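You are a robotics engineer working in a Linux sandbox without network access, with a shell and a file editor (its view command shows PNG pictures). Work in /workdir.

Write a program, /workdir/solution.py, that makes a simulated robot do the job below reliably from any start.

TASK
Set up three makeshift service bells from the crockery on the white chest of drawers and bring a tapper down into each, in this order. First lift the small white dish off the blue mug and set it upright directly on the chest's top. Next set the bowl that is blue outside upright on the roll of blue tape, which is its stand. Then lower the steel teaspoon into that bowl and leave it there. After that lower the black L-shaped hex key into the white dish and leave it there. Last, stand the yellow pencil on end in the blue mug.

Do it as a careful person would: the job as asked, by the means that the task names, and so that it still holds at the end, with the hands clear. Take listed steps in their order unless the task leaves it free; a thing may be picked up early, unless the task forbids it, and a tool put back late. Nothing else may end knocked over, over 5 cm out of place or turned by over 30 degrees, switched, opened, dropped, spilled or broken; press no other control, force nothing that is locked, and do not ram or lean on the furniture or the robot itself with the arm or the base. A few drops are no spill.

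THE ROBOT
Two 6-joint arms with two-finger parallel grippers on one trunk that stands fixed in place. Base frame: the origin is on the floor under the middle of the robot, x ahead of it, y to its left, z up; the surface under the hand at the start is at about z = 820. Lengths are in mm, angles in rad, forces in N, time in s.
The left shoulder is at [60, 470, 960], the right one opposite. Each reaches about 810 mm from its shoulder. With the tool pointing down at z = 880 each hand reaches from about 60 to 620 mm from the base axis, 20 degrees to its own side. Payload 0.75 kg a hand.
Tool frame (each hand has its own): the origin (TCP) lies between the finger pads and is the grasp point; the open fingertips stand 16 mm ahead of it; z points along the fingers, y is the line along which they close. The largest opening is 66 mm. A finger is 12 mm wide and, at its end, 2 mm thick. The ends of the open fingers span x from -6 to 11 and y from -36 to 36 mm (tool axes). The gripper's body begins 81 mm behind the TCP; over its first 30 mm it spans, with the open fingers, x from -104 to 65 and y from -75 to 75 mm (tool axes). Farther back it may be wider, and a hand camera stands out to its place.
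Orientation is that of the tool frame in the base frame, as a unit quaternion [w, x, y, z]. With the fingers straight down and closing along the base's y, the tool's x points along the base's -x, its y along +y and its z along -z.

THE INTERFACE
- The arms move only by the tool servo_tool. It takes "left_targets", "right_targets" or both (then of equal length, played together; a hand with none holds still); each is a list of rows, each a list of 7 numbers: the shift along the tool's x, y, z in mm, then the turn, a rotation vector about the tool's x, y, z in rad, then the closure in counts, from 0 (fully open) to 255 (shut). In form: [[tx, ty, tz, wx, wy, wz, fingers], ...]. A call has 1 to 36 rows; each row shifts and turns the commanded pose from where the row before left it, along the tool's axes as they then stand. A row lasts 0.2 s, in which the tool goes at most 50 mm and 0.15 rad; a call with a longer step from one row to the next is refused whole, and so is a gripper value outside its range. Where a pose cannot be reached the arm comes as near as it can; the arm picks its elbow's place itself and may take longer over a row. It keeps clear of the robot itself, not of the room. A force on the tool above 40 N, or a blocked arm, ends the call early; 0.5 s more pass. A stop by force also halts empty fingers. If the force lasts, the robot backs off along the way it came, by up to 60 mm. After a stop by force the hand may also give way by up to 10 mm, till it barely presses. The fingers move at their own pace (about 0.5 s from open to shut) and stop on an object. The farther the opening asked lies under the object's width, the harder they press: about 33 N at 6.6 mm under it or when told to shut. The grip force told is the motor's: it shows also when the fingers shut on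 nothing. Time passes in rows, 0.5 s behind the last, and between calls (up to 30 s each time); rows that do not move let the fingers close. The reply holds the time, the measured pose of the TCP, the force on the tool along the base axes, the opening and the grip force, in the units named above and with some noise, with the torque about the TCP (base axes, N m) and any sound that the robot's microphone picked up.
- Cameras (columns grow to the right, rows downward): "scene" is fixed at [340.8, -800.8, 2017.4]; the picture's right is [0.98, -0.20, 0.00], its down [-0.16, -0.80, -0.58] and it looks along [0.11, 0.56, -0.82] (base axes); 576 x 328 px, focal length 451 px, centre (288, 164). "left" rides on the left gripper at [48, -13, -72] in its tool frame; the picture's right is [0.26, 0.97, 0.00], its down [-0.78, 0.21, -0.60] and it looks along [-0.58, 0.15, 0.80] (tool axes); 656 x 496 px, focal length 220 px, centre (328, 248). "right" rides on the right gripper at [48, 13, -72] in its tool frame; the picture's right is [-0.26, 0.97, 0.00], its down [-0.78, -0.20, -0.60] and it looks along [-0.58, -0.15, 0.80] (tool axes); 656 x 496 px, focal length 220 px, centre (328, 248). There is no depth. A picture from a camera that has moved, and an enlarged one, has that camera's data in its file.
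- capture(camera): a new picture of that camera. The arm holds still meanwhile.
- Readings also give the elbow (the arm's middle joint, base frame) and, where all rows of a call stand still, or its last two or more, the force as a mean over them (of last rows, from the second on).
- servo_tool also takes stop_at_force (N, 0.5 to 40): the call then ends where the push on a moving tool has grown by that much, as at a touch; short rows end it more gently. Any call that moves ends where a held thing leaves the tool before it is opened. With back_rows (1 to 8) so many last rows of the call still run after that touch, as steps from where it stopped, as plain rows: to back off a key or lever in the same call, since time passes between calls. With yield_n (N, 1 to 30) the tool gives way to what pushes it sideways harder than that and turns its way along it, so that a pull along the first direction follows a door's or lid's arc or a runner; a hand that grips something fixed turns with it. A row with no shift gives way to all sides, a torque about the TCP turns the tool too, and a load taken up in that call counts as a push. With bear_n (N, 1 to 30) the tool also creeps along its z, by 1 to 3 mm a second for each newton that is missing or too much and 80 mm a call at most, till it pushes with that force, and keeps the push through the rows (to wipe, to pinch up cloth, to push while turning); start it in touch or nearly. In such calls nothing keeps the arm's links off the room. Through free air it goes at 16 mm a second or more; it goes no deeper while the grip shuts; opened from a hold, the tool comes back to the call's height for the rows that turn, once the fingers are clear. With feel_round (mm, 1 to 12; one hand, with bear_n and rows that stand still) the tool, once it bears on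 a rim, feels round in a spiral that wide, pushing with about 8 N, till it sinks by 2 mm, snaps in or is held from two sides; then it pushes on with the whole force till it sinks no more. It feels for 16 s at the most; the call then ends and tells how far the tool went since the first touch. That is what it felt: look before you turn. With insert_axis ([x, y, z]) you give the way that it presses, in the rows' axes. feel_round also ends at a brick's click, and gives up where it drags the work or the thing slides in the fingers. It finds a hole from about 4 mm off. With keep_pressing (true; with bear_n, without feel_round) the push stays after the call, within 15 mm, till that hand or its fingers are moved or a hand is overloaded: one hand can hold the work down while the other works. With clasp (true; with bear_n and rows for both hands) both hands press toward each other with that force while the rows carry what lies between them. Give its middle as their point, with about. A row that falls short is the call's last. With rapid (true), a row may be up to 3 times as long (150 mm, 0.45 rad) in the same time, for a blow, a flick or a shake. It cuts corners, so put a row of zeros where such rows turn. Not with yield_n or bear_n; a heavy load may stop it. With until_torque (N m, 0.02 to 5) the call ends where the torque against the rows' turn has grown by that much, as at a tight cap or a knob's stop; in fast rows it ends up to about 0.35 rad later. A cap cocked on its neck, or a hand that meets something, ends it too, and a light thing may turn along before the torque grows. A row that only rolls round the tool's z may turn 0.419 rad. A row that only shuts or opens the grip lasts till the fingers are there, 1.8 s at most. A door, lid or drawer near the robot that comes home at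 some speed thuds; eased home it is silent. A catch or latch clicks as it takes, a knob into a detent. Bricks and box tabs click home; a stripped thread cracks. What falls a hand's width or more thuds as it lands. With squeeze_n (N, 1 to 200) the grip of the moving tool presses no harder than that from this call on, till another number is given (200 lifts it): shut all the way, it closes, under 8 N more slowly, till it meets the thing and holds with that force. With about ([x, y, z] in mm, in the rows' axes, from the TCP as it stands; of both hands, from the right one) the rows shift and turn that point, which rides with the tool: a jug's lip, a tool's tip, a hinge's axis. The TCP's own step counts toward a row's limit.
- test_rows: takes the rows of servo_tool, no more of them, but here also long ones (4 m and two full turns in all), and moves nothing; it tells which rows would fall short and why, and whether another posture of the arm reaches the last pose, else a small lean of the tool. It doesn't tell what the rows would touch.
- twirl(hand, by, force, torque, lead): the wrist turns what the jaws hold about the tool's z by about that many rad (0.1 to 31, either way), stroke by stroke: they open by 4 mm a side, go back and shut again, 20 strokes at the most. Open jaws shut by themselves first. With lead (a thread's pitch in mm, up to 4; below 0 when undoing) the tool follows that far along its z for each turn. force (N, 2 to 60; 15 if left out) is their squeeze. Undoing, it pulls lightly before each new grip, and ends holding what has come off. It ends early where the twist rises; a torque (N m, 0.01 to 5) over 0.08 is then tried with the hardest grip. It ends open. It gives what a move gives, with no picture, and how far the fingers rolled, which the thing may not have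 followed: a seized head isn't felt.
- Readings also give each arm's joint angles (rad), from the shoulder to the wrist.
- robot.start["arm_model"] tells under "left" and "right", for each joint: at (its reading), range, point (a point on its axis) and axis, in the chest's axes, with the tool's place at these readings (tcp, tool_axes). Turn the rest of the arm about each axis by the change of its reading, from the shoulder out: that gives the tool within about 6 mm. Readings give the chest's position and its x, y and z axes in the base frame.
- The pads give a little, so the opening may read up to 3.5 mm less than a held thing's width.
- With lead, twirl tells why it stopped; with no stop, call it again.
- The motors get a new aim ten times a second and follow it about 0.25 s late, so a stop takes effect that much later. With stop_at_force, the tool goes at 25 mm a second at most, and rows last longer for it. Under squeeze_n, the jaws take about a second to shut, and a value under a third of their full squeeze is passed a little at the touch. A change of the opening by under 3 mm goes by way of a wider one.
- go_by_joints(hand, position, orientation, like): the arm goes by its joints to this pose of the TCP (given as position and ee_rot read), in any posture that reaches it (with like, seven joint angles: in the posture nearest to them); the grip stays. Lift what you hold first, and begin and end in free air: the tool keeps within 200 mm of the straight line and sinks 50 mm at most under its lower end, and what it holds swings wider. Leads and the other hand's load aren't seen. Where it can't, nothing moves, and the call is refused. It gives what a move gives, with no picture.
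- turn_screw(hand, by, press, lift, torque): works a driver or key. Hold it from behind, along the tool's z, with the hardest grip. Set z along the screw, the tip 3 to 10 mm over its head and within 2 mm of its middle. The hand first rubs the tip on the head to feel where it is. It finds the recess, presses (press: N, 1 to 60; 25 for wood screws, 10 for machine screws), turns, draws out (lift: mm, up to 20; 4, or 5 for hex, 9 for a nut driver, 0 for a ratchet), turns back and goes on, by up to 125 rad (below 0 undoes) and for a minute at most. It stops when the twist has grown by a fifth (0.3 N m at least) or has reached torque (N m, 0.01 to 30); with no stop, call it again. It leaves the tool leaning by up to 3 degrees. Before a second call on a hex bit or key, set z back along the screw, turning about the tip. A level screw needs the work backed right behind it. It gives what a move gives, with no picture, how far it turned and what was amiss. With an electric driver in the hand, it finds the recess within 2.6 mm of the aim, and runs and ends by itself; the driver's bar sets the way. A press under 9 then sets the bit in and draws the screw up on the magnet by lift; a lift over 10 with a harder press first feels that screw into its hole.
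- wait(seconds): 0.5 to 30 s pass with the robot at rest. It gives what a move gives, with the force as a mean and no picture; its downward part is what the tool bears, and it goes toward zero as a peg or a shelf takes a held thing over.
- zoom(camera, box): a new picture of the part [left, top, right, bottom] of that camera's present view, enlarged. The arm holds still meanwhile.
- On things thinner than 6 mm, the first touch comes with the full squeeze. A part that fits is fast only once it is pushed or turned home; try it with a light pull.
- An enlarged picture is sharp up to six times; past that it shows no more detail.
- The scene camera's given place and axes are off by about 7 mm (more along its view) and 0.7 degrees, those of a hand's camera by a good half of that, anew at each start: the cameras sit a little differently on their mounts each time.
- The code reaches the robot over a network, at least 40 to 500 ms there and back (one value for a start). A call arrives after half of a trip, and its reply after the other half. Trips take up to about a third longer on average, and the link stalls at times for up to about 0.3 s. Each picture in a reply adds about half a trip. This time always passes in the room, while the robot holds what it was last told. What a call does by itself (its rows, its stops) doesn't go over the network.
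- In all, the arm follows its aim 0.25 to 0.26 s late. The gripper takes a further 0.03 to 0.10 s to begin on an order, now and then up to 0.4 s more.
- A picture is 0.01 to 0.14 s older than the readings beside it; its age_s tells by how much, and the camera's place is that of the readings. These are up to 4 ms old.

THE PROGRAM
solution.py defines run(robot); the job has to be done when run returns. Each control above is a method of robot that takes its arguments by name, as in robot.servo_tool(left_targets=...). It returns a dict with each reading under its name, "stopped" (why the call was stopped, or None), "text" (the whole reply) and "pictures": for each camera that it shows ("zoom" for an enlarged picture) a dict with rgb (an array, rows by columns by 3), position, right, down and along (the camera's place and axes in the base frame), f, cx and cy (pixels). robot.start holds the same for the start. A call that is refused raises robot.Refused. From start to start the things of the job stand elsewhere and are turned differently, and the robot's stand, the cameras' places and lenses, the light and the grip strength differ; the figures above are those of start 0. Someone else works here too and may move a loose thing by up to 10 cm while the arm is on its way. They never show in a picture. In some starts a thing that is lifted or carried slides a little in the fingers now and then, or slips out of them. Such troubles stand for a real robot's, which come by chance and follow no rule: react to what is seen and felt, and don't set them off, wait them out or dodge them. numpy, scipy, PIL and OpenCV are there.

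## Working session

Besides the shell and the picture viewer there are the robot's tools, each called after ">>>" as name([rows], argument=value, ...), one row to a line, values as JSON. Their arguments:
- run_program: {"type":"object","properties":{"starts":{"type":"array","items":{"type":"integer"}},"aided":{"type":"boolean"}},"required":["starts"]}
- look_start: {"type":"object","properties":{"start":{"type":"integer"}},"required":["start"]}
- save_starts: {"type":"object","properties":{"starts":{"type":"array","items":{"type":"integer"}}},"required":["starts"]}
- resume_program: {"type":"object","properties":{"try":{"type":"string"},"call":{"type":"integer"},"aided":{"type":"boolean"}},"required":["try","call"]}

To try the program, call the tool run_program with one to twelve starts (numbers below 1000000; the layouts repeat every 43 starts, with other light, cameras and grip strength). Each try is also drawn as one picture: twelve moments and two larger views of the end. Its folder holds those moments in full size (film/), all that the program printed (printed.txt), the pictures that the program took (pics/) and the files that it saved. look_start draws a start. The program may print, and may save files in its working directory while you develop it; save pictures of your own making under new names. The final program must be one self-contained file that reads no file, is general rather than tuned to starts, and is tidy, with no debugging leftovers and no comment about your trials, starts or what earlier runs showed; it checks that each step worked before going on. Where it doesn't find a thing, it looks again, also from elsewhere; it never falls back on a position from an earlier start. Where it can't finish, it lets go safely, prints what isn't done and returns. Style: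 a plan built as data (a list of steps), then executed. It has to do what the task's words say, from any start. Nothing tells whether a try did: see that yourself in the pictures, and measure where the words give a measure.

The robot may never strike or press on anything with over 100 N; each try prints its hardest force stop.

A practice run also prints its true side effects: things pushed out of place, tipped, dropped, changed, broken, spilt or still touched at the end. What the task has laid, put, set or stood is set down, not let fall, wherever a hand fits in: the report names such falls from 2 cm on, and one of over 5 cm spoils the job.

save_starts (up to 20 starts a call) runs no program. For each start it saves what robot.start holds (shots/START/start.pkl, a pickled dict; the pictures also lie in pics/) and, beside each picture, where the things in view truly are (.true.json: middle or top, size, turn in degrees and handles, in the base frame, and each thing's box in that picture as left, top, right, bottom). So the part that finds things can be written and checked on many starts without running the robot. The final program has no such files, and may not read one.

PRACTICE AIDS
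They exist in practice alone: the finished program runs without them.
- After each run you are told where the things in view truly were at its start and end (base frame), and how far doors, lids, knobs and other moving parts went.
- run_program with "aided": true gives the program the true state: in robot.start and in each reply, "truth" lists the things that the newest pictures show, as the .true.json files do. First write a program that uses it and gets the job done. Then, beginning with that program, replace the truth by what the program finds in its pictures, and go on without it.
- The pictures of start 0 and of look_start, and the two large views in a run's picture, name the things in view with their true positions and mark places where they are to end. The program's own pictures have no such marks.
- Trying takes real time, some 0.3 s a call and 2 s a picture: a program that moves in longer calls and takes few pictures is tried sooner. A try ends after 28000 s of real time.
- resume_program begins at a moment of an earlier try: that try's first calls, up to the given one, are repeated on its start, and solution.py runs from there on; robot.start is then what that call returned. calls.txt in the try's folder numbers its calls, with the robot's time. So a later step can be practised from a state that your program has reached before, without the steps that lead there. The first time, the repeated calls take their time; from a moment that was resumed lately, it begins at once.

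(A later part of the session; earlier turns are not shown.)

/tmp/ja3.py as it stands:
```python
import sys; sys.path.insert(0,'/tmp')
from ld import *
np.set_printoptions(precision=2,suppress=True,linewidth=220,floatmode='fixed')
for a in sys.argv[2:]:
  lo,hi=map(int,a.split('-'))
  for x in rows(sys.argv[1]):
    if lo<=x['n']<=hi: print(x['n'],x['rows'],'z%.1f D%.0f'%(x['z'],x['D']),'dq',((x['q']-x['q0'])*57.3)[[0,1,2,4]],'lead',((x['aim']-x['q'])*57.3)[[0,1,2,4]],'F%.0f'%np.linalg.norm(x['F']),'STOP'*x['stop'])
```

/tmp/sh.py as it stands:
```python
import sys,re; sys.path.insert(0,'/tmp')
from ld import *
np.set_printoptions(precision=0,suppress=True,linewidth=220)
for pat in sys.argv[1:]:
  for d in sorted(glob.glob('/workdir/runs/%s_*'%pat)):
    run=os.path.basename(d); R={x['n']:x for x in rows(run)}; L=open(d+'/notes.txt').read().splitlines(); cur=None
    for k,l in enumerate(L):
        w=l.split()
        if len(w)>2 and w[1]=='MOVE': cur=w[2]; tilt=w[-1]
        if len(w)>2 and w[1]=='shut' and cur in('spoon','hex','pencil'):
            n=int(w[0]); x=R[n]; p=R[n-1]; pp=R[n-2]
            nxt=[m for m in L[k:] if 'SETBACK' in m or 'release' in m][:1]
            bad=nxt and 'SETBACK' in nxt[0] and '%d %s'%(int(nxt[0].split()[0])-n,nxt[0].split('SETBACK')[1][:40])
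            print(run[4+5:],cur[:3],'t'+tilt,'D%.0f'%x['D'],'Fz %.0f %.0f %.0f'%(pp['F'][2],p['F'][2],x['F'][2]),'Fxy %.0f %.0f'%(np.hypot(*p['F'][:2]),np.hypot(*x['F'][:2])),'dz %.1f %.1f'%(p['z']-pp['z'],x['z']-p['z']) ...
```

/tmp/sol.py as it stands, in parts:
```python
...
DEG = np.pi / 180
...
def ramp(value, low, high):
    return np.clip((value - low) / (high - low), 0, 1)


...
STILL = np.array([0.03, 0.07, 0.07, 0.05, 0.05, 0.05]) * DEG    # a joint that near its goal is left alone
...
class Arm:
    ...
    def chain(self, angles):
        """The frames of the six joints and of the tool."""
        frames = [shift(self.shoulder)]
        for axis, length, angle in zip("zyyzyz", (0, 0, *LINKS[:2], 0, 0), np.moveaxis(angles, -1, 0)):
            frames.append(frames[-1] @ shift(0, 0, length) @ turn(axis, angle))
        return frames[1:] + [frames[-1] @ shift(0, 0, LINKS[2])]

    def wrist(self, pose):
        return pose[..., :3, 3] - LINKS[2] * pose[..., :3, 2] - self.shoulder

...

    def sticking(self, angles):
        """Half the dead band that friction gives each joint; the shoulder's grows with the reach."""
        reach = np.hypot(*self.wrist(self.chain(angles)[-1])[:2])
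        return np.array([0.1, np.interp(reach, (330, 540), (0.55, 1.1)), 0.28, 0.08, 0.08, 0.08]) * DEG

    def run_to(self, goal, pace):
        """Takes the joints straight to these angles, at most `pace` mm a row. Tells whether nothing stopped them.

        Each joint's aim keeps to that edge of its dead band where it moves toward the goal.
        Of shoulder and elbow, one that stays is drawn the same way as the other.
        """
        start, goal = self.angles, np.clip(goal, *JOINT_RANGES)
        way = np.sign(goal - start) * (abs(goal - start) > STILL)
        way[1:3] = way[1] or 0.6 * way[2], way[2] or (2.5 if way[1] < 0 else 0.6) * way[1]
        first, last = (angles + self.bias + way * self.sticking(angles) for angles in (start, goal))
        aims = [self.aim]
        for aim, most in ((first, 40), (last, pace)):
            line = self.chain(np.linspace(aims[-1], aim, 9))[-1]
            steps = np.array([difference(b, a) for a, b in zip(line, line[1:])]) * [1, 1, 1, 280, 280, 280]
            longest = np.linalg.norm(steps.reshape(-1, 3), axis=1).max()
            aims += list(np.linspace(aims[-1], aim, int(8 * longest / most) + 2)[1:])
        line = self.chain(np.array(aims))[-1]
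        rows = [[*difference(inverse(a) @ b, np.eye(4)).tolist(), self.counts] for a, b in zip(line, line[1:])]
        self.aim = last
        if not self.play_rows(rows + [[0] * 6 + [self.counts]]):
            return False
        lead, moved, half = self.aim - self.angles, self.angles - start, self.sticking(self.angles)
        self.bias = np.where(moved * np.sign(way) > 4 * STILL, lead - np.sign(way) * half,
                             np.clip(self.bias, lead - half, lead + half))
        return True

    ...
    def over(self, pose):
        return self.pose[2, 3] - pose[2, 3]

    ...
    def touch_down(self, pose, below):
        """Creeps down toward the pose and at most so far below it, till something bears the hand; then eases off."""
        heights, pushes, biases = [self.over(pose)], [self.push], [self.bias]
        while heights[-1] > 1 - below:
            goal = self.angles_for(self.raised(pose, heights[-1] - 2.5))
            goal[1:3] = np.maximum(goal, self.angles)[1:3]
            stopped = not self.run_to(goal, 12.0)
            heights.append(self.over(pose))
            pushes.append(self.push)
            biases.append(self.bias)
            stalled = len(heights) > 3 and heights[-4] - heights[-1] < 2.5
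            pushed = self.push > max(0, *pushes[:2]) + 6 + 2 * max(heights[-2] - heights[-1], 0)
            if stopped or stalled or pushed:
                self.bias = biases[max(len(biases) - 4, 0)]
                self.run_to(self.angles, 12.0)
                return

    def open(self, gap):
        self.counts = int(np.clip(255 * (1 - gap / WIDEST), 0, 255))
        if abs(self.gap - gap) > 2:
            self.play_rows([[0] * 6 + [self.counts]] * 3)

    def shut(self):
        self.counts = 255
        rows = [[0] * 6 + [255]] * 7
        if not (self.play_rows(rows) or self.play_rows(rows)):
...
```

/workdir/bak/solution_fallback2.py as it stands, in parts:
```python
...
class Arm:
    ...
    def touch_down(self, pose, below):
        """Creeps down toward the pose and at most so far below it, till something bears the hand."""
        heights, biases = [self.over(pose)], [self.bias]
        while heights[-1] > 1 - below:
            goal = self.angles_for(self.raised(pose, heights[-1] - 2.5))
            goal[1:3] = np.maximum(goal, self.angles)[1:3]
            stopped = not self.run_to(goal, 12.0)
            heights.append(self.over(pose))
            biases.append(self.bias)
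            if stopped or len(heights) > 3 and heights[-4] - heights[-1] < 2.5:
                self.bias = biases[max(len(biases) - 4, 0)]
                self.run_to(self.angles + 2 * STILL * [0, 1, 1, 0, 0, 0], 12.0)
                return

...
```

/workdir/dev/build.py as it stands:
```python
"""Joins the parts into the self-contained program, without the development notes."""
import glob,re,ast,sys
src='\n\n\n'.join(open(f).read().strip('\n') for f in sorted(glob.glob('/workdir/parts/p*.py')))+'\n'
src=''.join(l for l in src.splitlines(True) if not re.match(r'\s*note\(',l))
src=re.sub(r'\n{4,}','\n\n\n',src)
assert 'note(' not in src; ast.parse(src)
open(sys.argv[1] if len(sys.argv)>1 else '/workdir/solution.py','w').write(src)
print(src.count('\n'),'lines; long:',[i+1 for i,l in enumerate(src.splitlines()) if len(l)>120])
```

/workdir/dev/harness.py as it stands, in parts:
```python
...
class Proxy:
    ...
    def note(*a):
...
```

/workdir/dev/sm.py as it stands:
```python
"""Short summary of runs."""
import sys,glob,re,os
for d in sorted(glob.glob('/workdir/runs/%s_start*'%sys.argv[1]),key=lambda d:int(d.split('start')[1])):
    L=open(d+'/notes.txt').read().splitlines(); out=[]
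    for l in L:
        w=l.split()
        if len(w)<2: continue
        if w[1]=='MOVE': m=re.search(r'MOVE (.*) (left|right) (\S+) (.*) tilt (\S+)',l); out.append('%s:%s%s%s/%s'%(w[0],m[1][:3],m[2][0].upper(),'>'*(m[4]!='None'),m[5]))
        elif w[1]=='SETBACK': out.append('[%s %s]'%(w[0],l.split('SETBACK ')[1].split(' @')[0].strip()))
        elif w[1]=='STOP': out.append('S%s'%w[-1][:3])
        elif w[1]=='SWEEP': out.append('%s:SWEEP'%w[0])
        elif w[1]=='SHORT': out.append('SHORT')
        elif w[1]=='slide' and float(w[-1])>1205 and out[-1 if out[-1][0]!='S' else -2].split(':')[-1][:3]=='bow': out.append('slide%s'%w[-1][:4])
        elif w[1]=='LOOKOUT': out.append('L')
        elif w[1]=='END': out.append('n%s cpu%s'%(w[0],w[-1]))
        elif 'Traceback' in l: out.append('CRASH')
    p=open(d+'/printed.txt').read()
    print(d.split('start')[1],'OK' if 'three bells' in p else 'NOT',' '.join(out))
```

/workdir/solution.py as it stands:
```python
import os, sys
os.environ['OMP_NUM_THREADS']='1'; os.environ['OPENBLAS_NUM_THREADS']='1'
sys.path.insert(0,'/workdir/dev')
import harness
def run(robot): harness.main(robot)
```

>>> run_program(starts=[43,46,47,48,49,50,53,54,55,57,58,59], aided=true)

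```text
start 43: the program ran to its end; ended at 545 s after 262 calls; force stops 0; side effects: none; picture: runs/029_start43/film.png
truly, at the start (base frame, mm): small dish middle [470.0, -78.0, 926.0], turned 90.0 degrees; white chest top top [511.0, 100.0, 820.0], turned -90.0 degrees; cereal bowl middle [627.0, 67.0, 854.0], turned -57.0 degrees; masking tape middle [668.0, 280.0, 832.0], turned 43.0 degrees; teaspoon middle [393.0, 114.0, 827.0], turned 0.0 degrees; hex key middle [396.0, 225.0, 822.0], turned -124.0 degrees; pencil middle [408.0, 29.0, 824.0], turned -170.0 degrees; mug middle [470.0, -60.0, 867.0], turned 90.0 degrees
truly, at the end (base frame, mm): small dish middle [367.0, -122.0, 831.0], turned 104.0 degrees; white chest top top [511.0, 100.0, 820.0], turned -90.0 degrees; cereal bowl middle [670.0, 280.0, 870.0], turned -57.0 degrees; masking tape middle [670.0, 280.0, 832.0], turned 43.0 degrees; teaspoon middle [696.0, 264.0, 885.0], turned 150.0 degrees; hex key middle [378.0, -139.0, 839.0], turned 135.0 degrees; pencil middle [475.0, -96.0, 899.0], turned -77.0 degrees; mug middle [469.0, -60.0, 867.0], turned 90.0 degrees
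truly, parts that move: top white chest drawer slides from 0 (shut) to 343 (open) mm: 0 at the start, 0 to 0 on the way, 0 at the end; second white chest drawer slides from 0 (shut) to 343 (open) mm: 0 at the start, 0 to 0 on the way, 0 at the end
Setback: the bowl is not where it was.
The three bells are set up, each with its tapper.

start 46: the program ran to its end; ended at 520 s after 311 calls; force stops 0; side effects: none; picture: runs/029_start46/film.png
truly, at the start (base frame, mm): small dish middle [556.0, -140.0, 926.0], turned 90.0 degrees; white chest top top [511.0, 100.0, 820.0], turned -90.0 degrees; cereal bowl middle [585.0, 27.0, 854.0], turned 177.0 degrees; masking tape middle [645.0, 302.0, 832.0], turned 32.0 degrees; teaspoon middle [479.0, 191.0, 827.0], turned 26.0 degrees; hex key middle [319.0, 190.0, 822.0], turned -138.0 degrees; pencil middle [452.0, 12.0, 824.0], turned -66.0 degrees; mug middle [556.0, -122.0, 867.0], turned 90.0 degrees
truly, at the end (base frame, mm): small dish middle [367.0, -58.0, 831.0], turned 92.0 degrees; white chest top top [511.0, 100.0, 820.0], turned -90.0 degrees; cereal bowl middle [641.0, 302.0, 870.0], turned -137.0 degrees; masking tape middle [641.0, 302.0, 832.0], turned 33.0 degrees; teaspoon middle [667.0, 301.0, 883.0], turned -179.0 degrees; hex key middle [379.0, -62.0, 838.0], turned 165.0 degrees; pencil middle [556.0, -136.0, 913.0], turned -149.0 degrees; mug middle [555.0, -122.0, 867.0], turned 91.0 degrees
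truly, parts that move: top white chest drawer slides from 0 (shut) to 343 (open) mm: 0 at the start, 0 to 0 on the way, 0 at the end; second white chest drawer slides from 0 (shut) to 343 (open) mm: 0 at the start, 0 to 0 on the way, 0 at the end
The three bells are set up, each with its tapper.

start 47: the program ran to its end; ended at 550 s after 304 calls; force stops 0; side effects: none; picture: runs/029_start47/film.png
truly, at the start (base frame, mm): small dish middle [470.0, -228.0, 926.0], turned 90.0 degrees; white chest top top [511.0, 100.0, 820.0], turned -90.0 degrees; cereal bowl middle [625.0, -103.0, 854.0], turned -81.0 degrees; masking tape middle [471.0, 175.0, 832.0], turned -15.0 degrees; teaspoon middle [468.0, -37.0, 827.0], turned 82.0 degrees; hex key middle [319.0, 114.0, 822.0], turned -131.0 degrees; pencil middle [345.0, -155.0, 824.0], turned -43.0 degrees; mug middle [470.0, -210.0, 867.0], turned 90.0 degrees; lid middle [470.0, 362.0, 1030.0], turned -110.0 degrees; water bottle middle [470.0, 362.0, 926.0], turned -110.0 degrees
truly, at the end (base frame, mm): small dish middle [358.0, -279.0, 831.0], turned 93.0 degrees; white chest top top [511.0, 100.0, 820.0], turned -90.0 degrees; cereal bowl middle [474.0, 176.0, 871.0], turned -18.0 degrees; masking tape middle [474.0, 176.0, 832.0], turned -14.0 degrees; teaspoon middle [468.0, 151.0, 883.0], turned 74.0 degrees; hex key middle [365.0, -268.0, 839.0], turned -106.0 degrees; pencil middle [473.0, -209.0, 898.0], turned -80.0 degrees; mug middle [470.0, -210.0, 867.0], turned 90.0 degrees; lid middle [470.0, 362.0, 1030.0], turned -110.0 degrees; water bottle middle [470.0, 362.0, 926.0], turned -110.0 degrees
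truly, parts that move: top white chest drawer slides from 0 (shut) to 343 (open) mm: 0 at the start, 0 to 0 on the way, 0 at the end; second white chest drawer slides from 0 (shut) to 343 (open) mm: 0 at the start, 0 to 0 on the way, 0 at the end
The three bells are set up, each with its tapper.

start 48: the program ran to its end; ended at 444 s after 268 calls; force stops 0; side effects: none; picture: runs/029_start48/film.png
truly, at the start (base frame, mm): small dish middle [470.0, -211.0, 926.0], turned 90.0 degrees; white chest top top [511.0, 200.0, 820.0], turned -90.0 degrees; cereal bowl middle [641.0, -129.0, 854.0], turned -155.0 degrees; masking tape middle [562.0, 96.0, 832.0], turned 48.0 degrees; teaspoon middle [398.0, -44.0, 827.0], turned -96.0 degrees; hex key middle [340.0, 93.0, 822.0], turned -68.0 degrees; pencil middle [328.0, -176.0, 824.0], turned 85.0 degrees; mug middle [470.0, -193.0, 867.0], turned 90.0 degrees; lid middle [470.0, 379.0, 1030.0], turned -110.0 degrees; water bottle middle [470.0, 379.0, 926.0], turned -110.0 degrees
truly, at the end (base frame, mm): small dish middle [429.0, 120.0, 831.0], turned 162.0 degrees; white chest top top [511.0, 200.0, 820.0], turned -90.0 degrees; cereal bowl middle [565.0, 97.0, 870.0], turned -154.0 degrees; masking tape middle [565.0, 97.0, 832.0], turned 48.0 degrees; teaspoon middle [589.0, 83.0, 884.0], turned 150.0 degrees; hex key middle [426.0, 134.0, 838.0], turned -75.0 degrees; pencil middle [480.0, -226.0, 898.0], turned 130.0 degrees; mug middle [470.0, -193.0, 867.0], turned 89.0 degrees; lid middle [470.0, 379.0, 1030.0], turned -110.0 degrees; water bottle middle [470.0, 379.0, 926.0], turned -110.0 degrees
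truly, parts that move: top white chest drawer slides from 0 (shut) to 343 (open) mm: 0 at the start, 0 to 0 on the way, 0 at the end; second white chest drawer slides from 0 (shut) to 343 (open) mm: 0 at the start, 0 to 0 on the way, 0 at the end
The three bells are set up, each with its tapper.

start 49: the program ran to its end; ended at 428 s after 265 calls; force stops 0; side effects: none; picture: runs/029_start49/film.png
truly, at the start (base frame, mm): small dish middle [470.0, -252.0, 926.0], turned 90.0 degrees; white chest top top [511.0, 100.0, 820.0], turned -90.0 degrees; cereal bowl middle [641.0, -123.0, 854.0], turned -15.0 degrees; masking tape middle [492.0, 92.0, 832.0], turned -80.0 degrees; teaspoon middle [345.0, -31.0, 827.0], turned 169.0 degrees; hex key middle [328.0, 186.0, 822.0], turned -57.0 degrees; pencil middle [344.0, -219.0, 824.0], turned -42.0 degrees; mug middle [470.0, -234.0, 867.0], turned 90.0 degrees; lid middle [470.0, 338.0, 1030.0], turned -110.0 degrees; water bottle middle [470.0, 338.0, 926.0], turned -110.0 degrees
truly, at the end (base frame, mm): small dish middle [369.0, 49.0, 831.0], turned 123.0 degrees; white chest top top [511.0, 100.0, 820.0], turned -90.0 degrees; cereal bowl middle [489.0, 91.0, 870.0], turned -2.0 degrees; masking tape middle [489.0, 91.0, 832.0], turned -80.0 degrees; teaspoon middle [515.0, 84.0, 883.0], turned 163.0 degrees; hex key middle [373.0, 64.0, 838.0], turned -106.0 degrees; pencil middle [461.0, -236.0, 897.0], turned -63.0 degrees; mug middle [470.0, -234.0, 867.0], turned 90.0 degrees; lid middle [470.0, 338.0, 1030.0], turned -110.0 degrees; water bottle middle [470.0, 338.0, 926.0], turned -110.0 degrees
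truly, parts that move: top white chest drawer slides from 0 (shut) to 343 (open) mm: 0 at the start, 0 to 0 on the way, 0 at the end; second white chest drawer slides from 0 (shut) to 343 (open) mm: 0 at the start, 0 to 0 on the way, 0 at the end
The three bells are set up, each with its tapper.

start 50: the program ran to its end; ended at 416 s after 233 calls; force stops 0; side effects: none; picture: runs/029_start50/film.png
truly, at the start (base frame, mm): small dish middle [590.0, -40.0, 926.0], turned 90.0 degrees; white chest top top [511.0, 200.0, 820.0], turned -90.0 degrees; cereal bowl middle [650.0, 110.0, 854.0], turned 90.0 degrees; masking tape middle [631.0, 390.0, 832.0], turned -126.0 degrees; teaspoon middle [361.0, 185.0, 827.0], turned -163.0 degrees; hex key middle [360.0, 297.0, 822.0], turned -67.0 degrees; pencil middle [504.0, -32.0, 824.0], turned 87.0 degrees; mug middle [590.0, -22.0, 867.0], turned 90.0 degrees
truly, at the end (base frame, mm): small dish middle [367.0, 28.0, 831.0], turned 72.0 degrees; white chest top top [511.0, 200.0, 820.0], turned -90.0 degrees; cereal bowl middle [626.0, 390.0, 871.0], turned 120.0 degrees; masking tape middle [626.0, 390.0, 832.0], turned -126.0 degrees; teaspoon middle [651.0, 396.0, 882.0], turned -164.0 degrees; hex key middle [372.0, 39.0, 838.0], turned -121.0 degrees; pencil middle [608.0, -38.0, 897.0], turned -167.0 degrees; mug middle [590.0, -23.0, 867.0], turned 88.0 degrees
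truly, parts that move: top white chest drawer slides from 0 (shut) to 343 (open) mm: 0 at the start, 0 to 0 on the way, 0 at the end; second white chest drawer slides from 0 (shut) to 343 (open) mm: 0 at the start, 0 to 0 on the way, 0 at the end
The three bells are set up, each with its tapper.

start 53: the program ran to its end; ended at 464 s after 240 calls; force stops 0; side effects: none; picture: runs/029_start53/film.png
truly, at the start (base frame, mm): small dish middle [564.0, -40.0, 926.0], turned 90.0 degrees; white chest top top [511.0, 200.0, 820.0], turned -90.0 degrees; cereal bowl middle [624.0, 110.0, 854.0], turned 90.0 degrees; masking tape middle [670.0, 377.0, 832.0], turned -178.0 degrees; teaspoon middle [366.0, 266.0, 827.0], turned -82.0 degrees; hex key middle [563.0, 280.0, 822.0], turned 75.0 degrees; pencil middle [396.0, 100.0, 824.0], turned -25.0 degrees; mug middle [564.0, -22.0, 867.0], turned 90.0 degrees; lid middle [564.0, 550.0, 1030.0], turned -110.0 degrees; water bottle middle [564.0, 550.0, 926.0], turned -110.0 degrees
truly, at the end (base frame, mm): small dish middle [368.0, 8.0, 831.0], turned 84.0 degrees; white chest top top [511.0, 200.0, 820.0], turned -90.0 degrees; cereal bowl middle [670.0, 374.0, 870.0], turned 119.0 degrees; masking tape middle [669.0, 374.0, 832.0], turned -179.0 degrees; teaspoon middle [688.0, 378.0, 886.0], turned -166.0 degrees; hex key middle [365.0, -10.0, 838.0], turned 89.0 degrees; pencil middle [565.0, -59.0, 898.0], turned 101.0 degrees; mug middle [564.0, -23.0, 867.0], turned 90.0 degrees
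truly, parts that move: top white chest drawer slides from 0 (shut) to 343 (open) mm: 0 at the start, 0 to 0 on the way, 0 at the end; second white chest drawer slides from 0 (shut) to 343 (open) mm: 0 at the start, 0 to 0 on the way, 0 at the end
The three bells are set up, each with its tapper.

start 54: the program ran to its end; ended at 448 s after 214 calls; force stops 0; side effects: none; picture: runs/029_start54/film.png
truly, at the start (base frame, mm): small dish middle [544.0, -90.0, 926.0], turned 90.0 degrees; white chest top top [511.0, 150.0, 820.0], turned -90.0 degrees; cereal bowl middle [604.0, 60.0, 854.0], turned 90.0 degrees; masking tape middle [627.0, 236.0, 832.0], turned 19.0 degrees; teaspoon middle [355.0, 137.0, 827.0], turned -81.0 degrees; hex key middle [461.0, 249.0, 822.0], turned 152.0 degrees; pencil middle [444.0, 38.0, 824.0], turned -91.0 degrees; mug middle [544.0, -72.0, 867.0], turned 90.0 degrees
truly, at the end (base frame, mm): small dish middle [357.0, -11.0, 831.0], turned 89.0 degrees; white chest top top [511.0, 150.0, 820.0], turned -90.0 degrees; cereal bowl middle [627.0, 232.0, 870.0], turned 90.0 degrees; masking tape middle [627.0, 232.0, 832.0], turned 19.0 degrees; teaspoon middle [653.0, 231.0, 883.0], turned 180.0 degrees; hex key middle [371.0, -20.0, 838.0], turned 149.0 degrees; pencil middle [529.0, -79.0, 897.0], turned -36.0 degrees; mug middle [543.0, -72.0, 867.0], turned 90.0 degrees
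truly, parts that move: top white chest drawer slides from 0 (shut) to 343 (open) mm: 0 at the start, 0 to 0 on the way, 0 at the end; second white chest drawer slides from 0 (shut) to 343 (open) mm: 0 at the start, 0 to 0 on the way, 0 at the end
The three bells are set up, each with its tapper.

start 55: the program ran to its end; ended at 592 s after 309 calls; force stops 0; side effects: none; picture: runs/029_start55/film.png
truly, at the start (base frame, mm): small dish middle [470.0, -207.0, 926.0], turned 90.0 degrees; white chest top top [511.0, 200.0, 820.0], turned -90.0 degrees; cereal bowl middle [645.0, -74.0, 854.0], turned 172.0 degrees; masking tape middle [524.0, 223.0, 832.0], turned -108.0 degrees; teaspoon middle [312.0, 117.0, 827.0], turned -105.0 degrees; hex key middle [389.0, 219.0, 822.0], turned 76.0 degrees; pencil middle [352.0, -177.0, 824.0], turned -113.0 degrees; mug middle [470.0, -189.0, 867.0], turned 90.0 degrees; lid middle [470.0, 383.0, 1030.0], turned -110.0 degrees; water bottle middle [470.0, 383.0, 926.0], turned -110.0 degrees
truly, at the end (base frame, mm): small dish middle [366.0, 41.0, 831.0], turned 153.0 degrees; white chest top top [511.0, 200.0, 820.0], turned -90.0 degrees; cereal bowl middle [525.0, 224.0, 871.0], turned -162.0 degrees; masking tape middle [525.0, 224.0, 832.0], turned -108.0 degrees; teaspoon middle [536.0, 244.0, 884.0], turned -121.0 degrees; hex key middle [354.0, 34.0, 838.0], turned 44.0 degrees; pencil middle [470.0, -188.0, 897.0], turned -92.0 degrees; mug middle [470.0, -189.0, 867.0], turned 91.0 degrees; lid middle [470.0, 383.0, 1030.0], turned -110.0 degrees
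truly, parts that move: top white chest drawer slides from 0 (shut) to 343 (open) mm: 0 at the start, 0 to 0 on the way, 0 at the end; second white chest drawer slides from 0 (shut) to 343 (open) mm: 0 at the start, 0 to 0 on the way, 0 at the end
Setback: the hex key is not where it was.
The three bells are set up, each with its tapper.

start 57: the program ran to its end; ended at 648 s after 358 calls; force stops 0; side effects: none; picture: runs/029_start57/film.png
truly, at the start (base frame, mm): small dish middle [520.0, -280.0, 926.0], turned 90.0 degrees; white chest top top [561.0, 100.0, 820.0], turned -90.0 degrees; cereal bowl middle [624.0, -82.0, 854.0], turned 176.0 degrees; masking tape middle [582.0, 138.0, 832.0], turned 68.0 degrees; teaspoon middle [402.0, -79.0, 827.0], turned -144.0 degrees; hex key middle [442.0, 41.0, 822.0], turned 114.0 degrees; pencil middle [436.0, -234.0, 824.0], turned 109.0 degrees; mug middle [520.0, -262.0, 867.0], turned 90.0 degrees; lid middle [520.0, 310.0, 1030.0], turned -110.0 degrees; water bottle middle [520.0, 310.0, 926.0], turned -110.0 degrees
truly, at the end (base frame, mm): small dish middle [478.0, -123.0, 831.0], turned 103.0 degrees; white chest top top [561.0, 100.0, 820.0], turned -90.0 degrees; cereal bowl middle [581.0, 137.0, 870.0], turned -124.0 degrees; masking tape middle [581.0, 137.0, 832.0], turned 68.0 degrees; teaspoon middle [607.0, 131.0, 884.0], turned 164.0 degrees; hex key middle [472.0, -135.0, 838.0], turned 59.0 degrees; pencil middle [525.0, -298.0, 898.0], turned -66.0 degrees; mug middle [520.0, -262.0, 867.0], turned 90.0 degrees
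truly, parts that move: top white chest drawer slides from 0 (shut) to 343 (open) mm: 0 at the start, 0 to 0 on the way, 0 at the end; second white chest drawer slides from 0 (shut) to 343 (open) mm: 0 at the start, 0 to 0 on the way, 0 at the end
The three bells are set up, each with its tapper.

start 58: the program ran to its end; ended at 389 s after 255 calls; force stops 0; side effects: none; picture: runs/029_start58/film.png
truly, at the start (base frame, mm): small dish middle [520.0, -164.0, 926.0], turned 90.0 degrees; white chest top top [561.0, 250.0, 820.0], turned -90.0 degrees; cereal bowl middle [580.0, -14.0, 854.0], turned 90.0 degrees; masking tape middle [672.0, 150.0, 832.0], turned -106.0 degrees; teaspoon middle [354.0, 8.0, 827.0], turned -97.0 degrees; hex key middle [435.0, 105.0, 822.0], turned 49.0 degrees; pencil middle [440.0, -69.0, 824.0], turned -97.0 degrees; mug middle [520.0, -146.0, 867.0], turned 90.0 degrees; lid middle [520.0, 426.0, 1030.0], turned -110.0 degrees
truly, at the end (base frame, mm): small dish middle [437.0, 211.0, 831.0], turned 56.0 degrees; white chest top top [561.0, 250.0, 820.0], turned -90.0 degrees; cereal bowl middle [671.0, 150.0, 870.0], turned 91.0 degrees; masking tape middle [671.0, 150.0, 832.0], turned -107.0 degrees; teaspoon middle [698.0, 144.0, 883.0], turned 165.0 degrees; hex key middle [428.0, 202.0, 838.0], turned 45.0 degrees; pencil middle [519.0, -146.0, 898.0], turned -81.0 degrees; mug middle [521.0, -146.0, 867.0], turned 89.0 degrees
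truly, parts that move: top white chest drawer slides from 0 (shut) to 343 (open) mm: 0 at the start, 0 to 0 on the way, 0 at the end; second white chest drawer slides from 0 (shut) to 343 (open) mm: 0 at the start, 0 to 0 on the way, 0 at the end
The three bells are set up, each with its tapper.

start 59: the program ran to its end; ended at 534 s after 330 calls; force stops 0; side effects: none; picture: runs/029_start59/film.png
truly, at the start (base frame, mm): small dish middle [470.0, -181.0, 926.0], turned 90.0 degrees; white chest top top [511.0, 150.0, 820.0], turned -90.0 degrees; cereal bowl middle [631.0, -65.0, 854.0], turned -40.0 degrees; masking tape middle [558.0, 137.0, 832.0], turned 72.0 degrees; teaspoon middle [340.0, 8.0, 827.0], turned -150.0 degrees; hex key middle [399.0, 156.0, 822.0], turned -95.0 degrees; pencil middle [333.0, -125.0, 824.0], turned 41.0 degrees; mug middle [470.0, -163.0, 867.0], turned 90.0 degrees; lid middle [470.0, 409.0, 1030.0], turned -110.0 degrees; water bottle middle [470.0, 409.0, 926.0], turned -110.0 degrees
truly, at the end (base frame, mm): small dish middle [588.0, -217.0, 831.0], turned 165.0 degrees; white chest top top [511.0, 150.0, 820.0], turned -90.0 degrees; cereal bowl middle [559.0, 136.0, 871.0], turned -54.0 degrees; masking tape middle [559.0, 136.0, 832.0], turned 72.0 degrees; teaspoon middle [585.0, 136.0, 882.0], turned -179.0 degrees; hex key middle [592.0, -202.0, 838.0], turned -91.0 degrees; pencil middle [485.0, -192.0, 898.0], turned 137.0 degrees; mug middle [470.0, -163.0, 867.0], turned 90.0 degrees; lid middle [470.0, 409.0, 1030.0], turned -110.0 degrees
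truly, parts that move: top white chest drawer slides from 0 (shut) to 343 (open) mm: 0 at the start, 0 to 0 on the way, 0 at the end; second white chest drawer slides from 0 (shut) to 343 (open) mm: 0 at the start, 0 to 0 on the way, 0 at the end
Setback: the fingers have no sound grip on the hex key.
The three bells are set up, each with its tapper.
```

```bash
cd /workdir; python dev/build.py bak/solution_fallback3.py; cp -r parts bak/parts_e; python dev/sm.py 029; cat /tmp/ends.py | head -30; grep -v -e locate -e ' map ' -e MAP -e TRUTH -e slide runs/029_start59/notes.txt | grep -A14 'MOVE hex' | cut -c1-200 | head -24
```

```text
1835 lines; long: []
43 OK L 12:disR>/17 51:bowL/22 [60 the bowl is not where it was] 67:bowL/18 109:spoL/0 158:hexL/15 210:penR/25 L n262 cpu85
46 OK L 13:disR>/17 51:bowL/18 107:spoL/0 162:hexL/15 202:penL>/12 244:penR/45 n311 cpu90
47 OK 7:disR>/17 44:bowR>/18 90:bowL/18 130:spoR>/15 171:spoL/0 218:hexR/30 259:penR/25 n304 cpu143
48 OK 5:disR>/34 45:bowR>/18 82:bowL/18 131:spoL/15 177:hexL/0 221:penR/25 n268 cpu98
49 OK 6:disR>/17 45:bowR/34 92:spoL/15 149:hexL/0 199:penR/25 n265 cpu92
50 OK 5:disR>/34 46:bowL/18 99:spoL/0 142:hexL/0 188:penR/25 n233 cpu67
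53 OK 5:disR>/23 44:bowL/18 93:spoL/0 140:hexL/15 189:penL/12 L n240 cpu97
54 OK 6:disR>/17 45:bowL/18 89:spoL/0 129:hexL/15 167:penL/12 n214 cpu93
55 OK 7:disR>/17 47:bowR>/34 slide1218 90:bowL/18 130:spoL/0 172:hexL/15 [178 the hex key is not where it was] 183:SWEEP 205:hexL/15 249:penR/12 n309 cpu108
57 OK 6:disR>/17 44:bowR>/34 79:bowL/22 128:spoR>/15 168:spoL/15 220:hexL>/15 263:hexR/15 308:penR/12 n358 cpu113
58 OK 8:disR>/34 57:bowL/34 slide1210 104:spoL/0 154:hexL/0 202:penR/12 n255 cpu83
59 OK 7:disR>/17 46:bowR>/34 94:bowL/18 134:spoL/0 188:hexL>/0 224:hexR/15 [238 the fingers have no sound grip on the hex key] 244:hexR/15 285:penR/12 n330 cpu87
import sys; sys.path.insert(0,'dev'); from looks import *
ims=[]
for r in ('009_start0','009_start2','009_start7','009_start10','009_start11','009_start6'):
    d,C=calls(r); k=max(i for i,c in enumerate(C) if c[1]=='capture' and c[2]['camera']=='scene')
    ps=[list(full(d,c)['pictures'].values())[0] for c in C[k:]]; j=S.joined(ps[0],ps[1:]); im=j['rgb']
    T={t['name']:t for c in C for t in c[3].get('truth',[])}; v=S.View(j,S.camera_pose(ps[0]),S.shift(T['white chest top']['top'])); u=v.project(np.array([T['white chest top']['top']],float))[0].astype(int)
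    ims.append(im[max(u[1]-300,0):u[1]+220,max(u[0]-240,0):u[0]+260])
mosaic(ims,3,'out/ends.png')
 188 MOVE hex key left 1.9 [368.5  20.7 820. ] tilt 0 
 191 find hex key 0.98/1.00/2.14 [ 0.  -0.1  0.4  0.  -0.   0.3]  @ [399 156] z[820 825] y-95 t0
 193 find hex key 0.93/1.00/2.12 [ 0.  -0.   0.2 -0.  -0.   0.2]  @ [399 156] z[820 825] y-95 t0
 196 descend [ 5.6 -0.9] [-0.1 -0.7 -0.9  0.  -0.1  0. ] 
 200 touch [8.1 5.4 2.8 1.  1. ] 
 202 shut 4.5 [ 0.2 -1.6  1.2 -0.9 -0.   0.2]  @ [398 156] z[820 825] y-94 t0
 211 descend [15.2  3.8  1.2] [-0.5 -0.1  1.2 -0.2 -0.1 -0.5] 
 217 touch [14.2  6.8  5.2  2.7  2.1  2.7  2. ] 
 218 release [ 0.  -0.9  4.   0.1  0.1 -0. ]  @ [380  21] z[822 827] y-90 t0
 224 MOVE hex key right 0.4 None tilt 15 
 227 find hex key 1.00/1.00/2.17 [-0.1  0.2 -0.1  0.   0.  -0. ]  @ [380  20] z[820 825] y-90 t0
 229 find hex key 1.00/1.00/2.18 [-0.   0.4  0.2 -0.  -0.   0.1]  @ [380  20] z[820 825] y-90 t0
 232 descend [ 4.1 -0.3] [-0.2 -0.4 -0.3 -0.3  0.3  0.1] 
 236 touch [ 8.7  3.1  0.3  0.9 -0. ] 
 238 shut 0.2 [ 0.5  1.8  5.1  0.2 -0.2  0.4]  @ [383  21] z[820 825] y-90 t0
 238 SETBACK the fingers have no sound grip on the hex key  @ [383  21] z[820 825] y-90 t0
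 244 MOVE hex key right 0.4 None tilt 15 
 247 find hex key 0.93/1.00/2.36 [ 0.  -0.1  0.1 -0.  -0.   0.4]  @ [383  21] z[820 825] y-90 t0
 249 find hex key 0.91/1.00/2.36 [-0.  -0.1  0.2 -0.  -0.  -0. ]  @ [383  21] z[820 825] y-90 t0
 252 descend [ 5.5 -1. ] [-0.6 -0.5 -1.  -0.3  0.1  0.1] 
 257 touch [8.  6.9 2.5 1.  0.8 1.3] 
 259 shut 4.7 [ 0.4  0.3  1.9  0.6 -0.1  0.2]  @ [384  21] z[820 826] y-90 t1
 265 find dish 0.82/0.53/0.96 [ 0.   0.1 -0.3 -0.  -0.  -0. ]  @ [ 586 -203] z[883 930] y-90 t30
 270 descend [31.7  9.6 -0.7] [-1.6  0.  -0.7 -0.1  0.1  0.3] 
```

```bash
cd /workdir; python /tmp/ja3.py 029_start59 229-238; python /tmp/sh.py 029 | sort -k4,4 | cut -c1-100
```

```text
230 3 z877.4 D527 dq [ 0.00  0.11  0.17 -0.11] lead [-0.15  0.64  0.13 -0.25] F7 
231 5 z850.0 D525 dq [-0.11  2.64  0.74 -3.50] lead [-0.21  0.62  0.37 -0.02] F6 
232 3 z845.3 D525 dq [0.00 0.46 0.00 0.23] lead [-0.01  0.43  0.71 -0.57] F9 
233 3 z839.8 D522 dq [ 0.00  0.11  0.97 -1.32] lead [ 0.04 -0.07  0.22 -0.18] F9 
234 3 z837.1 D522 dq [ 0.11  0.23  0.11 -0.29] lead [-0.02  0.59 -0.00 -0.23] F14 
235 3 z837.7 D523 dq [-0.11  0.06 -0.23  0.17] lead [-0.11  0.95  0.34 -0.81] F25 
236 3 z836.7 D523 dq [ 0.00  0.11  0.00 -0.11] lead [ 0.09  1.14  0.23 -1.20] F27 
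237 3 z840.1 D524 dq [ 0.00  0.00 -0.69  0.63] lead [-0.06 -0.62  0.63 -0.73] F10 
238 7 z842.0 D524 dq [ 0.11 -0.17  0.00 -0.23] lead [-0.17 -0.45  0.63 -0.50] F7 
48 pen t25 D318 Fz 18 5 -0 Fxy 1 5 dz -0.4 -0.1 gap 29>5.9  
50 hex t0 D348 Fz 15 9 5 Fxy 6 5 dz -0.0 0.2 gap 26>4.8  
59 pen t12 D365 Fz 24 2 5 Fxy 1 7 dz 0.0 -0.0 gap 30>6.0  
46 hex t15 D372 Fz 16 6 2 Fxy 3 1 dz 0.2 -0.0 gap 27>4.8  
53 spo t0 D375 Fz 22 -1 -0 Fxy 3 1 dz -0.0 0.2 gap 30>5.4  
49 pen t25 D393 Fz 16 -0 1 Fxy 8 6 dz 0.5 -0.1 gap 30>5.8  
55 hex t15 D395 Fz 12 0 0 Fxy 0 2 dz -0.0 0.0 gap 26>4.4  
54 hex t15 D400 Fz 13 -1 1 Fxy 4 7 dz 0.3 -0.3 gap 26>4.7  
49 hex t0 D409 Fz 14 1 1 Fxy 6 1 dz 0.0 0.0 gap 26>4.8  
43 hex t15 D418 Fz 11 -2 0 Fxy 3 2 dz 0.4 -0.2 gap 26>4.6  
55 spo t0 D430 Fz 13 -2 -0 Fxy 5 2 dz -0.3 1.3 gap 30>6.2  
50 spo t0 D436 Fz 14 1 1 Fxy 5 4 dz 0.1 -0.0 gap 30>6.3  
53 pen t12 D439 Fz 10 2 0 Fxy 7 8 dz -0.0 -0.5 gap 30>5.9  
54 spo t0 D440 Fz 16 1 0 Fxy 4 2 dz 0.9 -0.0 gap 30>5.7  
47 pen t25 D442 Fz 11 -0 -1 Fxy 2 2 dz 0.0 0.1 gap 30>5.9  
59 hex t0 D445 Fz 13 1 1 Fxy 8 9 dz 0.2 -0.0 gap 26>4.5  
57 pen t12 D476 Fz 15 -0 0 Fxy 4 1 dz -0.0 0.2 gap 30>5.9  
43 spo t0 D478 Fz 14 -0 0 Fxy 3 2 dz -0.0 -0.0 gap 30>6.9  
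48 hex t0 D478 Fz 12 -2 1 Fxy 1 1 dz 0.9 0.0 gap 26>4.8  
57 spo t15 D482 Fz 13 3 1 Fxy 2 5 dz -0.1 -0.1 gap 30>5.4  
46 spo t0 D493 Fz 12 -0 -1 Fxy 4 5 dz -0.0 0.0 gap 30>5.5  
55 pen t12 D502 Fz 12 -0 1 Fxy 7 5 dz 0.2 1.4 gap 30>5.6  
54 pen t12 D515 Fz 10 -3 0 Fxy 10 8 dz -0.1 0.9 gap 30>5.4  
43 pen t25 D521 Fz 10 -0 1 Fxy 1 1 dz 0.4 0.0 gap 30>6.0  
59 hex t15 D524 Fz 11 -0 2 Fxy 10 7 dz 3.4 1.9 gap 26>0.2  0  the fingers have no sound grip on the 
46 pen t12 D525 Fz 11 5 0 Fxy 17 6 dz 0.1 1.2 gap 30>5.8  
57 hex t15 D530 Fz 15 0 2 Fxy 4 15 dz -0.1 -0.7 gap 27>4.8  
59 hex t15 D534 Fz 15 1 1 Fxy 17 17 dz 0.0 0.5 gap 26>4.7  
50 pen t25 D538 Fz 11 -2 0 Fxy 7 13 dz 1.3 0.5 gap 30>6.1  
47 hex t30 D539 Fz 6 1 0 Fxy 19 1 dz -0.5 -0.1 gap 26>4.7  
58 hex t0 D539 Fz 14 2 0 Fxy 10 9 dz 1.1 -0.6 gap 27>4.7  
59 spo t0 D546 Fz 10 -1 -1 Fxy 1 4 dz -0.0 0.0 gap 30>5.0  
58 spo t0 D547 Fz 11 -1 0 Fxy 13 10 dz 0.0 0.5 gap 30>5.2  
47 spo t15 D554 Fz 8 -2 1 Fxy 18 9 dz 2.5 -0.6 gap 30>5.4  
57 hex t15 D557 Fz 11 -1 0 Fxy 11 17 dz -0.4 -0.6 gap 26>4.7  
49 spo t15 D558 Fz 4 -2 0 Fxy 16 3 dz 2.5 0.6 gap 30>5.8  
47 spo t0 D560 Fz 15 -2 1 Fxy 16 11 dz 0.6 -0.0 gap 30>5.8  
58 pen t12 D563 Fz 7 -3 -1 Fxy 6 8 dz -0.0 0.3 gap 30>6.0  
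53 hex t15 D564 Fz 9 -0 1 Fxy 15 6 dz 1.7 0.5 gap 26>5.0  
57 spo t15 D570 Fz 15 0 -0 Fxy 3 12 dz 0.0 0.7 gap 30>5.1  
48 spo t15 D571 Fz 12 0 0 Fxy 11 7 dz 0.8 0.0 gap 30>5.3  
46 pen t45 D577 Fz 7 -2 0 Fxy 9 9 dz -0.0 0.0 gap 30>6.1  
```

```bash
cd /workdir; python - <<'EOF'
import sys; sys.path.insert(0,'dev'); from ed import *
sub('p4_arm','''    def sticking(self, angles):
        """Half the dead band that friction gives each joint; the shoulder's grows with the reach."""
        reach = np.hypot(*self.wrist(self.chain(angles)[-1])[:2])
        return np.array([0.1, np.interp(reach, (330, 540), (0.55, 1.1)), 0.28, 0.08, 0.08, 0.08]) * DEG
''','''    def stretch(self, angles):
        """How far out the wrist is, from 0 near the shoulder to 1."""
        return ramp(np.hypot(*self.wrist(self.chain(angles)[-1])[:2]), 330, 540)

    def sticking(self, angles):
        """Half the dead band that friction gives each joint; the shoulder's grows with the reach."""
        return np.array([0.1, 0.55 + 0.55 * self.stretch(angles), 0.28, 0.08, 0.08, 0.08]) * DEG
''')
sub('p4_arm','''    def run_to(self, goal, pace):''','''    def run_to(self, goal, pace, way=None):''')
sub('p4_arm','''        Each joint's aim keeps to that edge of its dead band where it moves toward the goal.
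        Of shoulder and elbow, one that stays is drawn the same way as the other.
''','''        Each joint's aim keeps to that edge of its dead band where it moves toward the goal, unless `way` gives
        its place in the band (from -1 to 1). Of shoulder and elbow, one that stays is drawn the same way as the other.
''')
sub('p4_arm','''        way = np.sign(goal - start) * (abs(goal - start) > STILL)
        way[1:3] = way[1] or 0.6 * way[2], way[2] or (2.5 if way[1] < 0 else 0.6) * way[1]
''','''        if way is None:
            way = np.sign(goal - start) * (abs(goal - start) > STILL)
            way[1:3] = way[1] or 0.6 * way[2], way[2] or (2.5 if way[1] < 0 else 0.6) * way[1]
''')
sub('p4_arm','''till something bears the hand; then eases off."""''','''till something bears the hand."""''')
sub('p4_arm','''                self.bias = biases[max(len(biases) - 4, 0)]
                self.run_to(self.angles, 12.0)
                return
        note("no touch", np.array(heights))
''','''                self.bias = biases[max(len(biases) - 4, 0)]
                return self.ease_off()
        note("no touch", np.array(heights))

    def ease_off(self):
        """Stops pressing but stays in touch. Near the shoulder, friction alone would keep up a hard push."""
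        touch, pose = self.angles, self.pose
        self.run_to(touch, 12.0, np.array([0, 1, 1, 0, 0, 0]) * (0.1 + 0.8 * self.stretch(touch)))
        if self.over(pose) > 1.5:
            note("rose", self.over(pose))
            self.run_to(touch, 12.0)
''')
EOF
python dev/build.py /tmp/sol.py
```

```text
1845 lines; long: []
```

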